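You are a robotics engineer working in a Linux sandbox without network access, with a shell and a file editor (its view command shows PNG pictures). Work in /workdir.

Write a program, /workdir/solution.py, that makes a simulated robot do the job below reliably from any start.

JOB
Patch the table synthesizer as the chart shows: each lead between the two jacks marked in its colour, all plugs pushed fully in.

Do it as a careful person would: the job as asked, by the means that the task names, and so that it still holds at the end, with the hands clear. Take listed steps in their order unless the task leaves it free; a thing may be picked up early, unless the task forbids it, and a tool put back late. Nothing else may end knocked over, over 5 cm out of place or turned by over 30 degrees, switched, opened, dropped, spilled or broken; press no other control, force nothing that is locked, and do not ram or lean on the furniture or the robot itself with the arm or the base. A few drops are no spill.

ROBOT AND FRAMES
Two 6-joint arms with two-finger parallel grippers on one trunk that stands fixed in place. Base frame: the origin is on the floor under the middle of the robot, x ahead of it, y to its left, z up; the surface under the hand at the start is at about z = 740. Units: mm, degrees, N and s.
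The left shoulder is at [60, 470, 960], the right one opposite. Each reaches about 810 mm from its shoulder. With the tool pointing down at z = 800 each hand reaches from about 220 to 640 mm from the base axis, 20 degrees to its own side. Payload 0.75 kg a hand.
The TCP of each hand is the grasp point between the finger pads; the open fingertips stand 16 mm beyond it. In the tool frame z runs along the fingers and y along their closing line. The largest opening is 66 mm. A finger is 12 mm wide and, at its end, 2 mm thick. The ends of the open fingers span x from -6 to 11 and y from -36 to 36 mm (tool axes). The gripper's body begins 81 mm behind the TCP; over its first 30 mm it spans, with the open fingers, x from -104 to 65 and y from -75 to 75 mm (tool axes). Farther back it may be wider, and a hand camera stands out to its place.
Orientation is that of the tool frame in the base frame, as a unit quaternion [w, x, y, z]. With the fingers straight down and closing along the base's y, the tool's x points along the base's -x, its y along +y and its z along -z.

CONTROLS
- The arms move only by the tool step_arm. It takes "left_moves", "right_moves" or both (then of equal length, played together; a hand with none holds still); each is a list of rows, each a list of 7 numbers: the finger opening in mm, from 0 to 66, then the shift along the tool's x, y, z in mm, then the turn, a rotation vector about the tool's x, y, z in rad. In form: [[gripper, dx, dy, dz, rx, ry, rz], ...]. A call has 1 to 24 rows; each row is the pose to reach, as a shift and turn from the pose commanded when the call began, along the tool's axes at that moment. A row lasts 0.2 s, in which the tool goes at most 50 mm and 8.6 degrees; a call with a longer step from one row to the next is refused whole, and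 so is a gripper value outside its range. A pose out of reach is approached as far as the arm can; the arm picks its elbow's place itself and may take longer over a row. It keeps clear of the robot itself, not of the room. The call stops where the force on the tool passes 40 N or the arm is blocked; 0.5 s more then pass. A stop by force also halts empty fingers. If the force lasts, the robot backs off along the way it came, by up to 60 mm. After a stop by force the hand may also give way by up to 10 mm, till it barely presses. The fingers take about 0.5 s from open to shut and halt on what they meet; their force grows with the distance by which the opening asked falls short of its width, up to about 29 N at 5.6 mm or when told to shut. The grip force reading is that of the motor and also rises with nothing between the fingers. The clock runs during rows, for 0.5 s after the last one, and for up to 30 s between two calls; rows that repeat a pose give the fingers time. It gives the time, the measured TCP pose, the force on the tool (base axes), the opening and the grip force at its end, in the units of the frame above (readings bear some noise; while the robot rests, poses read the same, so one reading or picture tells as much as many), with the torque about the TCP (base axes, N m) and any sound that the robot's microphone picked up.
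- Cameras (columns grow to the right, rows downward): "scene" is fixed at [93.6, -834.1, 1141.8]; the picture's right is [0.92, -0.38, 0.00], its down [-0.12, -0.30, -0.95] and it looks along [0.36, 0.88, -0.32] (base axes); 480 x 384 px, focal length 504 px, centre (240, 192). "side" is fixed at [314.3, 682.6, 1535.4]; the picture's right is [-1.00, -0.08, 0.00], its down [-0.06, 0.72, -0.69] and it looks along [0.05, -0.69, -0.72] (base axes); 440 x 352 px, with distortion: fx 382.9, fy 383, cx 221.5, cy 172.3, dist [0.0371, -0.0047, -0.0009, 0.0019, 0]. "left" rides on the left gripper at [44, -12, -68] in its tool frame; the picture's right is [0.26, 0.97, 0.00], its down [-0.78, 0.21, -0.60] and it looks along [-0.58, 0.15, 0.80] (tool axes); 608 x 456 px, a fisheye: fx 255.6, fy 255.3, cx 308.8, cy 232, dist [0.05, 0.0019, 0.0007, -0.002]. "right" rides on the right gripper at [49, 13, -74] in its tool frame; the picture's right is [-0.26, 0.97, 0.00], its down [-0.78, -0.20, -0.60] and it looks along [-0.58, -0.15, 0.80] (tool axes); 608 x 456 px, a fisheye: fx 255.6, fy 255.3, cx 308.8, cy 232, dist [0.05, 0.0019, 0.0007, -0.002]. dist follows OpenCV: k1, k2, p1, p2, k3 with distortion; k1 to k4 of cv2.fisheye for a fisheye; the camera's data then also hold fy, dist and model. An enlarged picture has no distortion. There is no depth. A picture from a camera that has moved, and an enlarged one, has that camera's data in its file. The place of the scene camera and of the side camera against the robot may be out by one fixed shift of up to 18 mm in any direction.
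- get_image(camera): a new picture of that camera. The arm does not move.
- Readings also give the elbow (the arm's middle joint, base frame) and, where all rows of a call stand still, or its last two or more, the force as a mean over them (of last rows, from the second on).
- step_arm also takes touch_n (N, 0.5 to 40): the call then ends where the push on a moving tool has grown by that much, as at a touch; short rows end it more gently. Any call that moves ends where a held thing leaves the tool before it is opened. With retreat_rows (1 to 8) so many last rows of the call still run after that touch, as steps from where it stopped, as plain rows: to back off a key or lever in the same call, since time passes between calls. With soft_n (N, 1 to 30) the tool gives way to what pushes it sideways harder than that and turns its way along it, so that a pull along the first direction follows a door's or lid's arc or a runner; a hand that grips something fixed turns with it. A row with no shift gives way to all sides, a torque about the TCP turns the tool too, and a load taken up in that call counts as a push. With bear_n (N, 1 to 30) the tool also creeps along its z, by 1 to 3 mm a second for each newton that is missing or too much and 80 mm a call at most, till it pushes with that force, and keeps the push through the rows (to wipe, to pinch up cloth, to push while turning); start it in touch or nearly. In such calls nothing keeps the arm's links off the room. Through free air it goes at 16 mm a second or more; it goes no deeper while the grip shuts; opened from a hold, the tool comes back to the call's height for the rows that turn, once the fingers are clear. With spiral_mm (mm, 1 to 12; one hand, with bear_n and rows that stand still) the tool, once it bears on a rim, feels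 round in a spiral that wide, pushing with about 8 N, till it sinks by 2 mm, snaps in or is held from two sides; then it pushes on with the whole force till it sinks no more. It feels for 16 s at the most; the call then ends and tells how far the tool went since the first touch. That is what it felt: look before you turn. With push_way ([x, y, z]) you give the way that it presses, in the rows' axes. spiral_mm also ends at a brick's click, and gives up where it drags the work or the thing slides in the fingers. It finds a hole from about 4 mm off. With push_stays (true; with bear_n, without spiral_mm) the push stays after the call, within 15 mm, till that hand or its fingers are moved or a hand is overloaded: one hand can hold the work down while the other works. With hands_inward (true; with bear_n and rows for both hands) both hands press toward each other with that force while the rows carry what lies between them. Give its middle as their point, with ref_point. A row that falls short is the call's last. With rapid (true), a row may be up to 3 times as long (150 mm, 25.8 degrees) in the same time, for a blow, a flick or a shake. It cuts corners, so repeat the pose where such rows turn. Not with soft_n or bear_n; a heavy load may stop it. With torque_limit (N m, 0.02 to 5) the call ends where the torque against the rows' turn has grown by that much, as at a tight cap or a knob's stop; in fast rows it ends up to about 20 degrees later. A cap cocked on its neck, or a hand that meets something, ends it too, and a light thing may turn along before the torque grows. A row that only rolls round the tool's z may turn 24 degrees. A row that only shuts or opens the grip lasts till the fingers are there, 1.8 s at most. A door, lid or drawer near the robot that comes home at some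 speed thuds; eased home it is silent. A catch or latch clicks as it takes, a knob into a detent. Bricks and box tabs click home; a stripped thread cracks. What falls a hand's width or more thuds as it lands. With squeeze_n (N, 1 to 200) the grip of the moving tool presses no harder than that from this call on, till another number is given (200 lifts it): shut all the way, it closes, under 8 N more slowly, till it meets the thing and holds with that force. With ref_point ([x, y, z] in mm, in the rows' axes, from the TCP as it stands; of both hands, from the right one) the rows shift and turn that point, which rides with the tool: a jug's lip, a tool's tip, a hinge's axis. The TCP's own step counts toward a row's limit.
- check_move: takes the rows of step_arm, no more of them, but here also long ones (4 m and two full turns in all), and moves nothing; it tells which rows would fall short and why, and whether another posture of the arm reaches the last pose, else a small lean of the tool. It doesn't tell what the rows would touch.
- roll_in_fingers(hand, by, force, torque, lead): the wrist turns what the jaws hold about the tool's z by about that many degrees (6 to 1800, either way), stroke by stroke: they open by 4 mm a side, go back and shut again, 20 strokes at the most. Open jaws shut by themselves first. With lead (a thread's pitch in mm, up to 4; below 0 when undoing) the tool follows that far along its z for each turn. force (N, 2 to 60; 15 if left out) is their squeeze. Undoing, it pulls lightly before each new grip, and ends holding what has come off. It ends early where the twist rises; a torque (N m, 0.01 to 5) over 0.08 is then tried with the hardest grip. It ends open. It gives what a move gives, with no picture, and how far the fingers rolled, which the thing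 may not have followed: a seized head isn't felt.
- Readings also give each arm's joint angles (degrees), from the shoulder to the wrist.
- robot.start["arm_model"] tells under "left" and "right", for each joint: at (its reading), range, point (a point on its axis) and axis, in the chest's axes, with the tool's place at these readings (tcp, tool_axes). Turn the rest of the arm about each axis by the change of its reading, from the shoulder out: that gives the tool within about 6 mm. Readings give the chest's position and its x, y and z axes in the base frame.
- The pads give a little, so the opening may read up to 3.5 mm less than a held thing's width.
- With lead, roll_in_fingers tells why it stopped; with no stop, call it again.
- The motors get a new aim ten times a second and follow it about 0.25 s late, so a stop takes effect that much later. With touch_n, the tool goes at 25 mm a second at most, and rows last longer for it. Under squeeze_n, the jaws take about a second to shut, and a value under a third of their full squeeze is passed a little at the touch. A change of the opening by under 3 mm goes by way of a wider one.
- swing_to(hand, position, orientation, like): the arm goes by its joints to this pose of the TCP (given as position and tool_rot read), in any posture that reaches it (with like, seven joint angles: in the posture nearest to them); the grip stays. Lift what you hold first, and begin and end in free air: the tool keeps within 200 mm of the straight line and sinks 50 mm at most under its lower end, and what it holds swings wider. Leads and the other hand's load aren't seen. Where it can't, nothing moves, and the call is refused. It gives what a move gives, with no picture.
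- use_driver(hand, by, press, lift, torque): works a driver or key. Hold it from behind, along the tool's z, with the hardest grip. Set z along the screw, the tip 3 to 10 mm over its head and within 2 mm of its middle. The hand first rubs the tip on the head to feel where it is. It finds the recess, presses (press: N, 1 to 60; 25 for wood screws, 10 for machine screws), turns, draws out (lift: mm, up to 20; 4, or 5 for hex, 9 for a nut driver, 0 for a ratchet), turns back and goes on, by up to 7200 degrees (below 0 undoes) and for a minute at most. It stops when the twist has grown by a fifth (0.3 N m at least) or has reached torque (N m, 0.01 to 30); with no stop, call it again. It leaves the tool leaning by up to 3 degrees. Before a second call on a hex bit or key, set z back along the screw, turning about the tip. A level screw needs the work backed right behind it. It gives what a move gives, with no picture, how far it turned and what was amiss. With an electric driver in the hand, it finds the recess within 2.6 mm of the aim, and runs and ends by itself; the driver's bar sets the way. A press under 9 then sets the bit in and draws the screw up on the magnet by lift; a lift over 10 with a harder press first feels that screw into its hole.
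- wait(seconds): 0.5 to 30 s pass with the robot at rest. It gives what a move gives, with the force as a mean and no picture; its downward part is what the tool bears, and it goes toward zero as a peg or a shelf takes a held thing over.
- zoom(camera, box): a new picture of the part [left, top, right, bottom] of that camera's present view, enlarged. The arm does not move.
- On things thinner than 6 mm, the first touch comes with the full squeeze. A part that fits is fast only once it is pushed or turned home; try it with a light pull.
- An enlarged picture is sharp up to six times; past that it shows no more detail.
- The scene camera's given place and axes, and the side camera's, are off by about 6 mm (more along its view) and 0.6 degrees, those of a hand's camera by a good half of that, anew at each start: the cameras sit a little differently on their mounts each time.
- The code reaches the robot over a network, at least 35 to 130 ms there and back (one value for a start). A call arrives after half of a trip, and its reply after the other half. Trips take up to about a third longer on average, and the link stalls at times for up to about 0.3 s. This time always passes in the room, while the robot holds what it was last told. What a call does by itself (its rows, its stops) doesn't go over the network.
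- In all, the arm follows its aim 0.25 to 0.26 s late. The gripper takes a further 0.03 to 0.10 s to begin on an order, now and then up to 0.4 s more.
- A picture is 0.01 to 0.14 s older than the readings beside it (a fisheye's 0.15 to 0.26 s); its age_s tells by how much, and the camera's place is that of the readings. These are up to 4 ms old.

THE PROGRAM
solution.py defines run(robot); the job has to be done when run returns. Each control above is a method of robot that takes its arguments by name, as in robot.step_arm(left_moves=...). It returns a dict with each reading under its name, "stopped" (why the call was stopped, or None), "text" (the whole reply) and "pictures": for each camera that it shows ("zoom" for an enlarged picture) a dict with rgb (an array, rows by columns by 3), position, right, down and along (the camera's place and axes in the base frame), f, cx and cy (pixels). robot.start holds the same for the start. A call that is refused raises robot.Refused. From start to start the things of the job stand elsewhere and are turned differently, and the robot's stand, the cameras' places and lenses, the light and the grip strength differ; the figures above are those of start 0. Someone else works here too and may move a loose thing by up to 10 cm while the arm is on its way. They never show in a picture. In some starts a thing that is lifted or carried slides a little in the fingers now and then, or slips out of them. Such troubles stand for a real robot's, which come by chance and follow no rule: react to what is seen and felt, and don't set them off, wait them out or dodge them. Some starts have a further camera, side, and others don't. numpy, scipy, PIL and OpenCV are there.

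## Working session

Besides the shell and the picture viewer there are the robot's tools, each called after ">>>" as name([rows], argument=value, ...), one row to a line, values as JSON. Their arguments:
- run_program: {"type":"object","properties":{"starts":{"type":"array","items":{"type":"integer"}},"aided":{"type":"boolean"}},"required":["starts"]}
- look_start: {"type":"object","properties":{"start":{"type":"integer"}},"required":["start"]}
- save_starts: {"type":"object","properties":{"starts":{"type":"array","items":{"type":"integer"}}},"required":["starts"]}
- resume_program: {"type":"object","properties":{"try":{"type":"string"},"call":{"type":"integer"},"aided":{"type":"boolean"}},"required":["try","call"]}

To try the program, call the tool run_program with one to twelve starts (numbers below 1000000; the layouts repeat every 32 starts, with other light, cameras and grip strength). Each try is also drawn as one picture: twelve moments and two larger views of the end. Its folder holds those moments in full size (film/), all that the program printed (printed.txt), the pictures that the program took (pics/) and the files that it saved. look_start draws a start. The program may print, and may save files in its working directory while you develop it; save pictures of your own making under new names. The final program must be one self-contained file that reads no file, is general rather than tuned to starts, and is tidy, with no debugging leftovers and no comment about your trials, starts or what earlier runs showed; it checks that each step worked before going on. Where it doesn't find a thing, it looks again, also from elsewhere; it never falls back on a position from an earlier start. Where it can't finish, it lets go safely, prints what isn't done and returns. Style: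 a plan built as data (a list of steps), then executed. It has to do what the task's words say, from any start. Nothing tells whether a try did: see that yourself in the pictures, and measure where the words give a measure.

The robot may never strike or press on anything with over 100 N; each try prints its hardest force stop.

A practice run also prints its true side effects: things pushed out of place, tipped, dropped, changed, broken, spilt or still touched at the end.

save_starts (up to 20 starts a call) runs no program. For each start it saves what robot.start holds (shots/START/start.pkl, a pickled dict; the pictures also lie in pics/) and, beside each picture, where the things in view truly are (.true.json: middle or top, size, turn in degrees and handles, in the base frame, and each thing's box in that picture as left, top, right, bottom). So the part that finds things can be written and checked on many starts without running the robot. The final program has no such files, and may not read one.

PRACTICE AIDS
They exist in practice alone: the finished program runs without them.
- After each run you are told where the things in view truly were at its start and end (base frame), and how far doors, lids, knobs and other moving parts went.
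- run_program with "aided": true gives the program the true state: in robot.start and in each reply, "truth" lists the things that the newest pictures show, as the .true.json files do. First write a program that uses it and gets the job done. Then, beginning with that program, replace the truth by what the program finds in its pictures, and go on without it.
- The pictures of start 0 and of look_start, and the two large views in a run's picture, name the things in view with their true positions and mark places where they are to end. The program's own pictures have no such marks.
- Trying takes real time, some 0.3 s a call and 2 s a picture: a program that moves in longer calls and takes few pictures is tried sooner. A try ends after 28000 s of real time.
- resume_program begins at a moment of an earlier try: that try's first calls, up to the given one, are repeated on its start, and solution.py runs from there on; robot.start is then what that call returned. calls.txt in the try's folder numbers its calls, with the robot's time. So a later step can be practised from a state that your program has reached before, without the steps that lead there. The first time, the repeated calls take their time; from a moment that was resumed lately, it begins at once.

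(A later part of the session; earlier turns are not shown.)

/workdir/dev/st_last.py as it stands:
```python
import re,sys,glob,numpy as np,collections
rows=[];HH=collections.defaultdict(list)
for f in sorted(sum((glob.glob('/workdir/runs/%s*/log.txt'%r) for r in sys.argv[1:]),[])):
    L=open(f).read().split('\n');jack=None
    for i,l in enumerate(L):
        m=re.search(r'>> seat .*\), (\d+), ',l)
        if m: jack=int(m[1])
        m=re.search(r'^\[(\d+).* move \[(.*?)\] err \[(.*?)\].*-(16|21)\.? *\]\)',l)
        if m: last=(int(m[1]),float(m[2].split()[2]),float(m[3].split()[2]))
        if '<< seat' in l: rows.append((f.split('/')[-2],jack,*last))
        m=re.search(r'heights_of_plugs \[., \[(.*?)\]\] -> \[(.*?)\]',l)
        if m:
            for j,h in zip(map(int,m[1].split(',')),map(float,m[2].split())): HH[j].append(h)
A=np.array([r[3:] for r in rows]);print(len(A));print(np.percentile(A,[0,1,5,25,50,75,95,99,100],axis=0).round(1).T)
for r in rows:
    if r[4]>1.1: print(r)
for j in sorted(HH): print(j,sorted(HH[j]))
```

>>> run_program(starts=[440,441,442,443,444,445,447,458,466,469,470,471])

```text
start 440: the program ran to its end; ended at 980 s after 746 calls; force stops 0; side effects: none; picture: runs/039_start440/film.png
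truly, at the start (base frame, mm): red patch lead middle [371.0, -349.0, 743.0]; red plug middle [371.0, -252.0, 746.0], turned 72.0 degrees; red plug middle [409.0, -260.0, 746.0], turned 39.0 degrees; yellow patch lead middle [393.0, 327.0, 743.0]; yellow plug middle [361.0, 236.0, 746.0], turned 41.0 degrees; yellow plug middle [399.0, 230.0, 746.0], turned 108.0 degrees; pink patch lead middle [684.0, 249.0, 743.0]; pink plug middle [656.0, 156.0, 746.0], turned 9.0 degrees; pink plug middle [693.0, 152.0, 746.0], turned 156.0 degrees; green patch lead middle [267.0, -412.0, 743.0]; green plug middle [291.0, -318.0, 746.0], turned -24.0 degrees; green plug middle [325.0, -334.0, 746.0], turned -23.0 degrees; purple patch lead middle [584.0, -369.0, 743.0]; purple plug middle [544.0, -280.0, 746.0], turned 169.0 degrees; purple plug middle [581.0, -272.0, 746.0], turned 34.0 degrees; blue patch lead middle [309.0, 295.0, 743.0]
truly, at the end (base frame, mm): red patch lead middle [476.0, 64.0, 851.0]; red plug middle [435.0, 117.0, 807.0], turned 14.0 degrees; red plug middle [436.0, 5.0, 807.0], turned 28.0 degrees; yellow patch lead middle [446.0, 35.0, 853.0]; yellow plug middle [403.0, 116.0, 807.0], turned 157.0 degrees; yellow plug middle [436.0, -51.0, 807.0], turned -64.0 degrees; pink patch lead middle [376.0, 56.0, 826.0]; pink plug middle [404.0, 61.0, 807.0], turned -171.0 degrees; pink plug middle [339.0, 116.0, 807.0], turned -137.0 degrees; green patch lead middle [407.0, 9.0, 847.0]; green plug middle [404.0, 5.0, 807.0], turned 22.0 degrees; green plug middle [371.0, 60.0, 807.0], turned 19.0 degrees; purple patch lead middle [398.0, -12.0, 867.0]; purple plug middle [340.0, 60.0, 807.0], turned 2.0 degrees; purple plug middle [404.0, -107.0,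 807.0], turned 23.0 degrees; blue patch lead middle [416.0, -32.0, 857.0]
746 All leads are patched.

start 441: the program ran to its end; ended at 937 s after 687 calls; force stops 0; side effects: none; picture: runs/039_start441/film.png
truly, at the start (base frame, mm): red patch lead middle [425.0, -257.0, 743.0]; red plug middle [395.0, -165.0, 746.0], turned 135.0 degrees; red plug middle [433.0, -161.0, 746.0], turned 27.0 degrees; yellow patch lead middle [390.0, 408.0, 743.0]; yellow plug middle [396.0, 314.0, 746.0], turned 55.0 degrees; yellow plug middle [427.0, 318.0, 746.0], turned 128.0 degrees; pink patch lead middle [541.0, 445.0, 743.0]; pink plug middle [541.0, 347.0, 746.0], turned 30.0 degrees; pink plug middle [578.0, 355.0, 746.0], turned 167.0 degrees; green patch lead middle [343.0, -327.0, 743.0]; green plug middle [309.0, -236.0, 746.0], turned 31.0 degrees; green plug middle [346.0, -230.0, 746.0], turned 178.0 degrees; purple patch lead middle [614.0, -319.0, 744.0]; purple plug middle [608.0, -226.0, 746.0], turned -173.0 degrees; purple plug middle [630.0, -227.0, 748.0], turned -155.0 degrees; blue patch lead middle [282.0, 454.0, 744.0]
truly, at the end (base frame, mm): red patch lead middle [495.0, 164.0, 843.0]; red plug middle [466.0, 102.0, 807.0], turned 17.0 degrees; red plug middle [459.0, 214.0, 807.0], turned 120.0 degrees; yellow patch lead middle [469.0, 132.0, 861.0]; yellow plug middle [470.0, 46.0, 807.0], turned 118.0 degrees; yellow plug middle [427.0, 211.0, 807.0], turned 170.0 degrees; pink patch lead middle [419.0, 195.0, 890.0]; pink plug middle [431.0, 156.0, 807.0], turned 165.0 degrees; pink plug middle [364.0, 208.0, 807.0], turned 22.0 degrees; green patch lead middle [456.0, 147.0, 870.0]; green plug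 middle [399.0, 154.0, 807.0], turned 15.0 degrees; green plug middle [434.0, 100.0, 807.0], turned 19.0 degrees; purple patch lead middle [412.0, 73.0, 875.0]; purple plug middle [441.0, -12.0, 807.0], turned -173.0 degrees; purple plug middle [367.0, 152.0, 807.0], turned -140.0 degrees; blue patch lead middle [434.0, 35.0, 846.0]
687 All leads are patched.

start 442: the program ran to its end; ended at 1117 s after 866 calls; force stops 0; side effects: none; picture: runs/039_start442/film.png
truly, at the start (base frame, mm): red patch lead middle [417.0, -302.0, 743.0]; red plug middle [402.0, -206.0, 746.0], turned 126.0 degrees; red plug middle [439.0, -208.0, 746.0], turned 18.0 degrees; yellow patch lead middle [378.0, 436.0, 743.0]; yellow plug middle [372.0, 339.0, 746.0], turned 76.0 degrees; yellow plug middle [409.0, 344.0, 746.0], turned 106.0 degrees; pink patch lead middle [535.0, 380.0, 743.0]; pink plug middle [558.0, 284.0, 746.0], turned 35.0 degrees; pink plug middle [592.0, 304.0, 746.0], turned 136.0 degrees; green patch lead middle [299.0, -326.0, 743.0]; green plug middle [305.0, -229.0, 746.0], turned 6.0 degrees; green plug middle [342.0, -239.0, 746.0], turned 154.0 degrees; purple patch lead middle [633.0, -255.0, 743.0]; purple plug middle [571.0, -180.0, 746.0], turned -176.0 degrees; purple plug middle [605.0, -162.0, 746.0], turned 49.0 degrees; blue patch lead middle [311.0, 358.0, 743.0]
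truly, at the end (base frame, mm): red patch lead middle [526.0, 127.0, 849.0]; red plug middle [485.0, 182.0, 807.0], turned 36.0 degrees; red plug middle [485.0, 70.0, 807.0], turned 26.0 degrees; yellow patch lead middle [492.0, 101.0, 857.0]; yellow plug middle [485.0, 14.0, 807.0], turned 114.0 degrees; yellow plug middle [453.0, 182.0, 807.0], turned -180.0 degrees; pink patch lead middle [467.0, 180.0, 850.0]; pink plug middle [389.0, 182.0, 807.0], turned 164.0 degrees; pink plug middle [453.0, 126.0, 807.0], turned 160.0 degrees; green patch lead middle [476.0, 115.0, 874.0]; green plug middle [421.0, 126.0, 807.0], turned -9.0 degrees; green plug middle [453.0, 70.0, 807.0], turned 6.0 degrees; purple patch lead middle [444.0, 53.0, 853.0]; purple plug middle [452.0, -42.0, 807.0], turned 6.0 degrees; purple plug middle [389.0, 126.0, 807.0], turned -132.0 degrees; blue patch lead middle [466.0, 20.0, 845.0]
595 patch black - the plug is out of reach
612 patch black - the plug is out of reach
866 All leads are patched.

start 443: the program ran to its end; ended at 992 s after 760 calls; force stops 0; side effects: none; picture: runs/039_start443/film.png
truly, at the start (base frame, mm): red patch lead middle [462.0, -426.0, 743.0]; red plug middle [452.0, -330.0, 746.0], turned 123.0 degrees; red plug middle [490.0, -334.0, 746.0], turned 15.0 degrees; yellow patch lead middle [464.0, 293.0, 743.0]; yellow plug middle [444.0, 199.0, 746.0], turned 32.0 degrees; yellow plug middle [481.0, 198.0, 746.0], turned 132.0 degrees; pink patch lead middle [685.0, 238.0, 743.0]; pink plug middle [640.0, 152.0, 746.0], turned -1.0 degrees; pink plug middle [676.0, 142.0, 746.0], turned 145.0 degrees; green patch lead middle [347.0, -411.0, 743.0]; green plug middle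 [351.0, -313.0, 746.0], turned 7.0 degrees; green plug middle [388.0, -322.0, 746.0], turned 155.0 degrees; purple patch lead middle [671.0, -460.0, 743.0]; purple plug middle [639.0, -369.0, 746.0], turned 164.0 degrees; purple plug middle [677.0, -363.0, 746.0], turned 29.0 degrees; blue patch lead middle [390.0, 254.0, 743.0]
truly, at the end (base frame, mm): red patch lead middle [575.0, -7.0, 855.0]; red plug middle [541.0, 54.0, 807.0], turned 3.0 degrees; red plug middle [527.0, -56.0, 807.0], turned 2.0 degrees; yellow patch lead middle [542.0, -27.0, 854.0]; yellow plug middle [509.0, 59.0, 807.0], turned 150.0 degrees; yellow plug middle [519.0, -112.0, 807.0], turned -76.0 degrees; pink patch lead middle [522.0, 53.0, 851.0]; pink plug middle [502.0, 3.0, 807.0], turned -175.0 degrees; pink plug middle [446.0, 67.0, 807.0], turned -29.0 degrees; green patch lead middle [510.0, -35.0, 876.0]; green plug middle [495.0, -52.0, 807.0], turned 11.0 degrees; green plug middle [470.0, 7.0, 807.0], turned 48.0 degrees; purple patch lead middle [482.0, -67.0, 856.0]; purple plug middle [480.0, -163.0, 807.0], turned -3.0 degrees; purple plug middle [439.0, 12.0, 807.0], turned -157.0 degrees; blue patch lead middle [502.0, -85.0, 857.0]
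432 patch blue - the fingers stand 0.9 mm apart, which is not a plug
760 All leads are patched.

start 444: the program ran to its end; ended at 958 s after 704 calls; force stops 0; side effects: none; picture: runs/039_start444/film.png
truly, at the start (base frame, mm): red patch lead middle [391.0, -408.0, 743.0]; red plug middle [383.0, -311.0, 746.0], turned 122.0 degrees; red plug middle [420.0, -315.0, 746.0], turned 14.0 degrees; yellow patch lead middle [433.0, 345.0, 743.0]; yellow plug middle [399.0, 254.0, 746.0], turned 24.0 degrees; yellow plug middle [437.0, 248.0, 746.0], turned 124.0 degrees; pink patch lead middle [564.0, 280.0, 743.0]; pink plug middle [559.0, 182.0, 746.0], turned 23.0 degrees; pink plug middle [597.0, 188.0, 746.0], turned 170.0 degrees; green patch lead middle [321.0, -381.0, 743.0]; green plug middle [311.0, -284.0, 746.0], turned 16.0 degrees; green plug middle [348.0, -288.0, 746.0], turned 164.0 degrees; purple patch lead middle [609.0, -351.0, 743.0]; purple plug middle [604.0, -254.0, 746.0], turned 147.0 degrees; purple plug middle [642.0, -260.0, 746.0], turned 12.0 degrees; blue patch lead middle [300.0, 347.0, 743.0]
truly, at the end (base frame, mm): red patch lead middle [499.0, 32.0, 855.0]; red plug middle [462.0, 90.0, 807.0], turned -10.0 degrees; red plug middle [454.0, -21.0, 807.0], turned 23.0 degrees; yellow patch lead middle [466.0, 9.0, 855.0]; yellow plug middle [430.0, 93.0, 807.0], turned 179.0 degrees; yellow plug middle [450.0, -77.0, 807.0], turned -87.0 degrees; pink patch lead middle [413.0, 75.0, 891.0]; pink plug middle [426.0, 37.0, 807.0], turned 176.0 degrees; pink plug middle [367.0, 97.0, 807.0], turned -4.0 degrees; green patch lead middle [448.0, 23.0, 876.0]; green plug middle [395.0, 39.0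, 807.0], turned -20.0 degrees; green plug middle [422.0, -19.0, 807.0], turned 2.0 degrees; purple patch lead middle [410.0, -35.0, 854.0]; purple plug middle [415.0, -130.0, 807.0], turned 17.0 degrees; purple plug middle [363.0, 41.0, 807.0], turned -146.0 degrees; blue patch lead middle [420.0, -76.0, 837.0]
704 All leads are patched.

start 445: the program ran to its end; ended at 972 s after 746 calls; force stops 0; side effects: none; picture: runs/039_start445/film.png
truly, at the start (base frame, mm): red patch lead middle [427.0, -453.0, 743.0]; red plug middle [422.0, -357.0, 746.0], turned 33.0 degrees; red plug middle [459.0, -362.0, 746.0], turned 12.0 degrees; yellow patch lead middle [457.0, 298.0, 743.0]; yellow plug middle [440.0, 202.0, 746.0], turned 34.0 degrees; yellow plug middle [478.0, 203.0, 746.0], turned 134.0 degrees; pink patch lead middle [691.0, 259.0, 743.0]; pink plug middle [657.0, 168.0, 746.0], turned 6.0 degrees; pink plug middle [695.0, 162.0, 746.0], turned 152.0 degrees; green patch lead middle [306.0, -395.0, 742.0]; green plug middle [336.0, -303.0, 746.0], turned -29.0 degrees; green plug middle [369.0, -322.0, 746.0], turned -29.0 degrees; purple patch lead middle [658.0, -430.0, 743.0]; purple plug middle [610.0, -346.0, 746.0], turned 174.0 degrees; purple plug middle [647.0, -334.0, 746.0], turned 39.0 degrees; blue patch lead middle [352.0, 298.0, 743.0]
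truly, at the end (base frame, mm): red patch lead middle [540.0, 10.0, 848.0]; red plug middle [514.0, -50.0, 807.0], turned 27.0 degrees; red plug middle [504.0, 61.0, 807.0], turned 62.0 degrees; yellow patch lead middle [522.0, -19.0, 853.0]; yellow plug middle [472.0, 58.0, 807.0], turned 175.0 degrees; yellow plug middle [519.0, -106.0, 807.0], turned -86.0 degrees; pink patch lead middle [472.0, 61.0, 865.0]; pink plug middle [477.0, 2.0, 807.0], turned -162.0 degrees; pink plug middle [408.0, 53.0, 807.0], turned -107.0 degrees; green patch lead middle [485.0, -47.0, 849.0]; green plug middle [482.0, -53.0, 807.0], turned 28.0 degrees; green plug middle [445.0, 0.0, 807.0], turned 24.0 degrees; purple patch lead middle [470.0, -78.0, 875.0]; purple plug middle [413.0, -3.0, 807.0], turned 26.0 degrees; purple plug middle [492.0, -165.0, 807.0], turned -3.0 degrees; blue patch lead middle [500.0, -80.0, 851.0]
256 patch pink - the fingers stand 1.7 mm apart, which is not a plug
271 patch pink - the fingers stand 4.4 mm apart, which is not a plug
746 All leads are patched.

start 447: the program ran to its end; ended at 926 s after 695 calls; force stops 0; side effects: none; picture: runs/039_start447/film.png
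truly, at the start (base frame, mm): red patch lead middle [398.0, -349.0, 743.0]; red plug middle [397.0, -252.0, 746.0], turned 118.0 degrees; red plug middle [434.0, -259.0, 746.0], turned 9.0 degrees; yellow patch lead middle [316.0, 233.0, 743.0]; yellow plug middle [305.0, 137.0, 746.0], turned 156.0 degrees; yellow plug middle [342.0, 141.0, 746.0], turned 114.0 degrees; pink patch lead middle [615.0, 359.0, 743.0]; pink plug middle [600.0, 263.0, 746.0], turned 18.0 degrees; pink plug middle [638.0, 265.0, 746.0], turned 164.0 degrees; green patch lead middle [299.0, -325.0, 743.0]; green plug middle [311.0, -229.0, 746.0], turned 2.0 degrees; green plug middle [347.0, -241.0, 746.0], turned 150.0 degrees; purple patch lead middle [619.0, -324.0, 743.0]; purple plug middle [561.0, -247.0, 746.0], turned -179.0 degrees; purple plug middle [595.0, -230.0, 746.0], turned 46.0 degrees; blue patch lead middle [286.0, 306.0, 745.0]
truly, at the end (base frame, mm): red patch lead middle [535.0, 80.0, 856.0]; red plug middle [500.0, 21.0, 807.0], turned 3.0 degrees; red plug middle [500.0, 133.0, 807.0], turned 80.0 degrees; yellow patch lead middle [510.0, 52.0, 857.0]; yellow plug middle [468.0, 133.0, 807.0], turned 166.0 degrees; yellow plug middle [501.0, -35.0, 807.0], turned -66.0 degrees; pink patch lead middle [465.0, 118.0, 883.0]; pink plug middle [468.0, 77.0, 807.0], turned 180.0 degrees; pink plug middle [404.0, 133.0, 807.0], turned 11.0 degrees; green patch lead middle [456.0, 65.0, 837.0]; green plug middle [468.0, 21.0, 807.0], turned 1.0 degrees; green plug middle [436.0, 77.0, 807.0], turned 53.0 degrees; purple patch lead middle [462.0, 3.0, 868.0]; purple plug middle [404.0, 76.0, 807.0], turned 16.0 degrees; purple plug middle [469.0, -91.0, 807.0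], turned 13.0 degrees; blue patch lead middle [436.0, -59.0, 824.0]
406 patch blue - the fingers stand 0.0 mm apart, which is not a plug
695 All leads are patched.

start 458: the program ran to its end; ended at 1086 s after 803 calls; force stops 0; side effects: none; picture: runs/039_start458/film.png
truly, at the start (base frame, mm): red patch lead middle [298.0, -212.0, 743.0]; red plug middle [296.0, -115.0, 746.0], turned 8.0 degrees; red plug middle [334.0, -122.0, 746.0], turned 46.0 degrees; yellow patch lead middle [420.0, 493.0, 743.0]; yellow plug middle [393.0, 400.0, 746.0], turned 28.0 degrees; yellow plug middle [431.0, 396.0, 746.0], turned 127.0 degrees; pink patch lead middle [662.0, 445.0, 743.0]; pink plug middle [606.0, 366.0, 746.0], turned -9.0 degrees; pink plug middle [640.0, 350.0, 746.0], turned 137.0 degrees; green patch lead middle [322.0, -120.0, 744.0]; green plug middle [319.0, -23.0, 746.0], turned -9.0 degrees; green plug middle [356.0, -30.0, 746.0], turned -7.0 degrees; purple patch lead middle [554.0, -207.0, 743.0]; purple plug middle [543.0, -111.0, 746.0], turned 151.0 degrees; purple plug middle [581.0, -114.0, 746.0], turned 16.0 degrees; blue patch lead middle [349.0, 445.0, 743.0]
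truly, at the end (base frame, mm): red patch lead middle [547.0, 191.0, 838.0]; red plug middle [508.0, 140.0, 807.0], turned 142.0 degrees; red plug middle [510.0, 252.0, 807.0], turned -6.0 degrees; yellow patch lead middle [484.0, 139.0, 838.0]; yellow plug middle [478.0, 252.0, 807.0], turned -166.0 degrees; yellow plug middle [508.0, 84.0, 807.0], turned -55.0 degrees; pink patch lead middle [433.0, 207.0, 829.0]; pink plug middle [477.0, 196.0, 807.0], turned 171.0 degrees; pink plug middle [414.0, 253.0, 807.0], turned -1.0 degrees; green patch lead middle [494.0, 137.0, 818.0]; green plug middle [476.0, 140.0, 807.0], turned 159.0 degrees; green plug middle [445.0, 196.0, 807.0], turned -30.0 degrees; purple patch lead middle [456.0, 134.0, 850.0]; purple plug middle [475.0, 28.0, 807.0], turned 2.0 degrees; purple plug middle [413.0, 197.0, 807.0], turned -150.0 degrees; blue patch lead middle [488.0, 103.0, 852.0]
269 patch red - the fingers stand 8.8 mm apart, which is not a plug
283 patch red - the plug is not where it was seen
803 All leads are patched.

start 466: the program ran to its end; ended at 987 s after 762 calls; force stops 0; side effects: none; picture: runs/039_start466/film.png
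truly, at the start (base frame, mm): red patch lead middle [461.0, -333.0, 743.0]; red plug middle [451.0, -237.0, 746.0], turned 123.0 degrees; red plug middle [489.0, -240.0, 746.0], turned 15.0 degrees; yellow patch lead middle [461.0, 372.0, 743.0]; yellow plug middle [443.0, 277.0, 746.0], turned 50.0 degrees; yellow plug middle [481.0, 277.0, 746.0], turned 116.0 degrees; pink patch lead middle [674.0, 346.0, 743.0]; pink plug middle [642.0, 254.0, 746.0], turned 7.0 degrees; pink plug middle [680.0, 249.0, 746.0], turned 154.0 degrees; green patch lead middle [342.0, -367.0, 743.0]; green plug middle [359.0, -271.0, 746.0], turned 0.0 degrees; green plug middle [394.0, -285.0, 746.0], turned 147.0 degrees; purple patch lead middle [643.0, -341.0, 743.0]; purple plug middle [616.0, -248.0, 746.0], turned 160.0 degrees; purple plug middle [654.0, -245.0, 746.0], turned 25.0 degrees; blue patch lead middle [332.0, 353.0, 743.0]
truly, at the end (base frame, mm): red patch lead middle [576.0, 101.0, 857.0]; red plug middle [529.0, 150.0, 807.0], turned 12.0 degrees; red plug middle [548.0, 40.0, 807.0], turned 18.0 degrees; yellow patch lead middle [552.0, 72.0, 853.0]; yellow plug middle [497.0, 145.0, 807.0], turned -174.0 degrees; yellow plug middle [557.0, -15.0, 807.0], turned -73.0 degrees; pink patch lead middle [469.0, 66.0, 825.0]; pink plug middle [507.0, 90.0, 807.0], turned 179.0 degrees; pink plug middle [434.0, 134.0, 807.0], turned 170.0 degrees; green patch lead middle [533.0, 83.0, 869.0]; green plug middle [475.0, 84.0, 807.0], turned 8.0 degrees; green plug middle [516.0, 35.0, 807.0], turned 37.0 degrees; purple patch lead middle [509.0, 15.0, 858.0]; purple plug middle [535.0, -75.0, 807.0], turned 7.0 degrees; purple plug middle [444.0, 79.0, 807.0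], turned -132.0 degrees; blue patch lead middle [533.0, 0.0, 855.0]
762 All leads are patched.

start 469: the program ran to its end; ended at 1071 s after 860 calls; force stops 0; side effects: none; picture: runs/039_start469/film.png
truly, at the start (base frame, mm): red patch lead middle [390.0, -307.0, 743.0]; red plug middle [376.0, -211.0, 746.0], turned 118.0 degrees; red plug middle [414.0, -213.0, 746.0], turned 20.0 degrees; yellow patch lead middle [368.0, 349.0, 744.0]; yellow plug middle [377.0, 252.0, 746.0], turned -167.0 degrees; yellow plug middle [410.0, 263.0, 746.0], turned -165.0 degrees; pink patch lead middle [720.0, 322.0, 743.0]; pink plug middle [650.0, 255.0, 746.0], turned -20.0 degrees; pink plug middle [681.0, 233.0, 746.0], turned 127.0 degrees; green patch lead middle [338.0, -376.0, 743.0]; green plug middle [320.0, -281.0, 746.0], turned 20.0 degrees; green plug middle [358.0, -281.0, 746.0], turned 168.0 degrees; purple patch lead middle [608.0, -292.0, 743.0]; purple plug middle [580.0, -199.0, 746.0], turned 161.0 degrees; purple plug middle [617.0, -195.0, 746.0], turned 26.0 degrees; blue patch lead middle [326.0, 370.0, 744.0]
truly, at the end (base frame, mm): red patch lead middle [496.0, 102.0, 865.0]; red plug middle [459.0, 159.0, 807.0], turned -6.0 degrees; red plug middle [457.0, 48.0, 807.0], turned 9.0 degrees; yellow patch lead middle [434.0, 50.0, 830.0]; yellow plug middle [427.0, 160.0, 807.0], turned 173.0 degrees; yellow plug middle [456.0, -9.0, 807.0], turned -130.0 degrees; pink patch lead middle [427.0, 166.0, 863.0]; pink plug middle [426.0, 104.0, 807.0], turned -180.0 degrees; pink plug middle [363.0, 162.0, 807.0], turned -54.0 degrees; green patch lead middle [432.0, 80.0, 883.0]; green plug middle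 [425.0, 48.0, 807.0], turned 2.0 degrees; green plug middle [394.0, 105.0, 807.0], turned 65.0 degrees; purple patch lead middle [411.0, 32.0, 857.0]; purple plug middle [422.0, -64.0, 807.0], turned 3.0 degrees; purple plug middle [362.0, 105.0, 807.0], turned 174.0 degrees; blue patch lead middle [418.0, -17.0, 844.0]
97 patch red - the plug lies askew in the fingers
333 patch pink - the plug lies askew in the fingers
860 All leads are patched.

start 470: the program ran to its end; ended at 991 s after 752 calls; force stops 0; side effects: none; picture: runs/039_start470/film.png
truly, at the start (base frame, mm): red patch lead middle [417.0, -324.0, 743.0]; red plug middle [399.0, -229.0, 746.0], turned 122.0 degrees; red plug middle [437.0, -229.0, 746.0], turned 22.0 degrees; yellow patch lead middle [467.0, 444.0, 746.0]; yellow plug middle [417.0, 367.0, 746.0], turned 42.0 degrees; yellow plug middle [454.0, 353.0, 746.0], turned -79.0 degrees; pink patch lead middle [631.0, 406.0, 743.0]; pink plug middle [590.0, 318.0, 746.0], turned 1.0 degrees; pink plug middle [627.0, 309.0, 746.0], turned 147.0 degrees; green patch lead middle [308.0, -300.0, 743.0]; green plug middle [310.0, -203.0, 746.0], turned 8.0 degrees; green plug middle [347.0, -211.0, 746.0], turned 156.0 degrees; purple patch lead middle [605.0, -266.0, 743.0]; purple plug middle [584.0, -171.0, 746.0], turned 157.0 degrees; purple plug middle [622.0, -170.0, 746.0], turned 22.0 degrees; blue patch lead middle [352.0, 405.0, 743.0]
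truly, at the end (base frame, mm): red patch lead middle [514.0, 146.0, 852.0]; red plug middle [478.0, 204.0, 807.0], turned 21.0 degrees; red plug middle [469.0, 93.0, 807.0], turned 39.0 degrees; yellow patch lead middle [474.0, 125.0, 861.0]; yellow plug middle [446.0, 207.0, 807.0], turned -11.0 degrees; yellow plug middle [464.0, 37.0, 807.0], turned -66.0 degrees; pink patch lead middle [439.0, 203.0, 884.0]; pink plug middle [441.0, 152.0, 807.0], turned 171.0 degrees; pink plug middle [383.0, 213.0, 807.0], turned -27.0 degrees; green patch lead middle [463.0, 138.0, 874.0]; green plug middle [410.0, 154.0, 807.0], turned 25.0 degrees; green plug middle [437.0, 96.0, 807.0], turned 31.0 degrees; purple patch lead middle [369.0, 85.0, 838.0]; purple plug middle [427.0, -15.0, 807.0], turned -3.0 degrees; purple plug middle [378.0, 157.0, 807.0], turned -95.0 degrees; blue patch lead middle [446.0, 58.0, 858.0]
752 All leads are patched.

start 471: the program ran to its end; ended at 965 s after 735 calls; force stops 0; side effects: none; picture: runs/039_start471/film.png
truly, at the start (base frame, mm): red patch lead middle [479.0, -324.0, 743.0]; red plug middle [449.0, -232.0, 746.0], turned 134.0 degrees; red plug middle [487.0, -228.0, 746.0], turned 26.0 degrees; yellow patch lead middle [449.0, 377.0, 743.0]; yellow plug middle [424.0, 284.0, 746.0], turned 46.0 degrees; yellow plug middle [462.0, 281.0, 746.0], turned 112.0 degrees; pink patch lead middle [698.0, 360.0, 743.0]; pink plug middle [641.0, 281.0, 746.0], turned -10.0 degrees; pink plug middle [675.0, 265.0, 746.0], turned 137.0 degrees; green patch lead middle [391.0, -332.0, 743.0]; green plug middle [368.0, -238.0, 746.0], turned 23.0 degrees; green plug middle [406.0, -237.0, 746.0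], turned 171.0 degrees; purple patch lead middle [687.0, -299.0, 743.0]; purple plug middle [645.0, -212.0, 746.0], turned 170.0 degrees; purple plug middle [681.0, -203.0, 746.0], turned 35.0 degrees; blue patch lead middle [331.0, 239.0, 743.0]
truly, at the end (base frame, mm): red patch lead middle [577.0, 111.0, 853.0]; red plug middle [532.0, 159.0, 807.0], turned 32.0 degrees; red plug middle [540.0, 47.0, 807.0], turned 22.0 degrees; yellow patch lead middle [547.0, 78.0, 854.0]; yellow plug middle [500.0, 157.0, 807.0], turned -174.0 degrees; yellow plug middle [544.0, -9.0, 807.0], turned -67.0 degrees; pink patch lead middle [516.0, 136.0, 853.0]; pink plug middle [504.0, 101.0, 807.0], turned -177.0 degrees; pink plug middle [436.0, 152.0, 807.0], turned -54.0 degrees; green patch lead middle [499.0, 84.0, 846.0]; green plug middle [508.0, 45.0, 807.0], turned 24.0 degrees; green plug middle [472.0, 99.0, 807.0], turned 64.0 degrees; purple patch lead middle [496.0, 28.0, 862.0]; purple plug middle [516.0, -67.0, 807.0], turned 8.0 degrees; purple plug middle [440.0, 96.0, 807.0], turned -135.0 degrees; blue patch lead middle [522.0, 11.0, 855.0]
735 All leads are patched.
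```

```bash
cd /workdir; ls src; wc -l src/*; ls runs | tail -15; cd dev; python3 st_last.py 039
```

```text
00_head.py
10_geometry.py
12_search.py
15_outline.py
20_panel.py
25_gripper.py
30_plug.py
32_held.py
35_chart.py
40_arm.py
50_hand.py
60_bench.py
70_job.py
80_run.py
   18 src/00_head.py
  152 src/10_geometry.py
   15 src/12_search.py
   47 src/15_outline.py
  133 src/20_panel.py
   38 src/25_gripper.py
  236 src/30_plug.py
   53 src/32_held.py
   65 src/35_chart.py
   78 src/40_arm.py
  196 src/50_hand.py
  152 src/60_bench.py
  610 src/70_job.py
   34 src/80_run.py
 1827 total
036_start437
037_start437
038_start437
039_start440
039_start441
039_start442
039_start443
039_start444
039_start445
039_start447
039_start458
039_start466
039_start469
039_start470
039_start471
193
[[ 9.9 10.2 10.8 11.7 12.5 13.3 15.  17.7 21. ]
 [-1.6 -1.  -0.4  0.   0.2  0.4  0.9  1.2  5.1]]
('039_start445', 21, 692, 12.3, 1.3)
('039_start469', 20, 749, 12.6, 1.2)
('039_start470', 9, 339, 17.6, 5.1)
0 [-0.5, -0.5, -0.25, -0.25, -0.25, -0.25, -0.25, -0.25, -0.25, -0.25, 0.0, 0.0, 0.0, 0.0, 0.0, 0.0, 0.0, 0.0, 0.0, 0.0, 0.25, 0.25, 0.25, 0.5]
1 [-0.5, -0.5, -0.5, -0.5, -0.5, -0.25, -0.25, -0.25, -0.25, -0.25, 0.0, 0.0, 0.0, 0.0, 0.0, 0.0, 0.0, 0.0, 0.0, 0.25, 0.25, 0.5]
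3 [-0.5, -0.25, -0.25, -0.25, -0.25, -0.25, 0.0, 0.0, 0.0, 0.0, 0.0, 0.0, 0.0, 0.0, 0.0, 0.0, 0.0, 0.25, 0.25, 0.5]
5 [-0.25, 0.0, 0.0, 0.0, 0.0, 0.0, 0.25, 0.25, 0.25, 0.25, 0.5, 0.5, 0.5, 0.5, 0.5, 0.5, 0.5, 0.75, 0.75, 1.0, 1.25]
6 [-0.25, -0.25, -0.25, -0.25, -0.25, -0.25, -0.25, -0.25, -0.25, -0.25, -0.25, -0.25, 0.0, 0.0, 0.0, 0.0, 0.0]
7 [-0.25, -0.25, -0.25, -0.25, -0.25, -0.25, -0.25, -0.25, 0.0, 0.0, 0.0, 0.0, 0.0, 0.25]
8 [-0.5, -0.5, -0.25, -0.25, -0.25, -0.25, -0.25, -0.25, -0.25, -0.25, -0.25, -0.25, -0.25, 0.0, 0.0, 0.0, 0.0, 0.0, 0.0, 0.0, 0.0, 0.0, 0.25, 0.25]
9 [-0.25, -0.25, -0.25, -0.25, -0.25, -0.25, -0.25, -0.25, -0.25, -0.25, -0.25, 0.0, 0.0, 0.0, 0.0, 0.0, 0.0, 0.0, 0.0]
11 [-0.25, -0.25, -0.25, -0.25, -0.25, -0.25, -0.25, -0.25, 0.0, 0.0, 0.0, 0.0, 0.0, 0.25, 0.25]
12 [-0.25, 0.0, 0.0, 0.0, 0.0, 0.0, 0.0, 0.0, 0.0, 0.0, 0.0, 0.0, 0.0, 0.0, 0.0, 0.0, 0.0, 0.25, 0.25, 0.25, 0.25, 0.5]
15 [-0.5, -0.25, -0.25, -0.25, 0.0, 0.0, 0.0, 0.0, 0.0, 0.0, 0.25, 0.5]
16 [-0.25, -0.25, -0.25, 0.0, 0.0, 0.0, 0.0, 0.0, 0.0, 0.0, 0.25, 0.25, 0.25, 0.5, 0.5]
17 [0.0, 0.0, 0.0, 0.0, 0.0, 0.0, 0.0, 0.0, 0.0, 0.0, 0.0, 0.25, 0.25, 0.25]
19 [-1.0, -1.0, -0.75, -0.75, -0.75, -0.75, -0.75, -0.5, -0.5, -0.5, -0.5, -0.5, -0.5]
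20 [-1.5, -1.5, -1.5, -1.5, -1.25, -1.25, -1.25, -1.0, -1.0, -1.0, -1.0, -0.75, -0.75, -0.5]
21 [-0.25, -0.25, 0.0, 0.0, 0.0, 0.0, 0.0, 0.0, 0.0, 0.0, 0.0, 0.0, 0.0]
```

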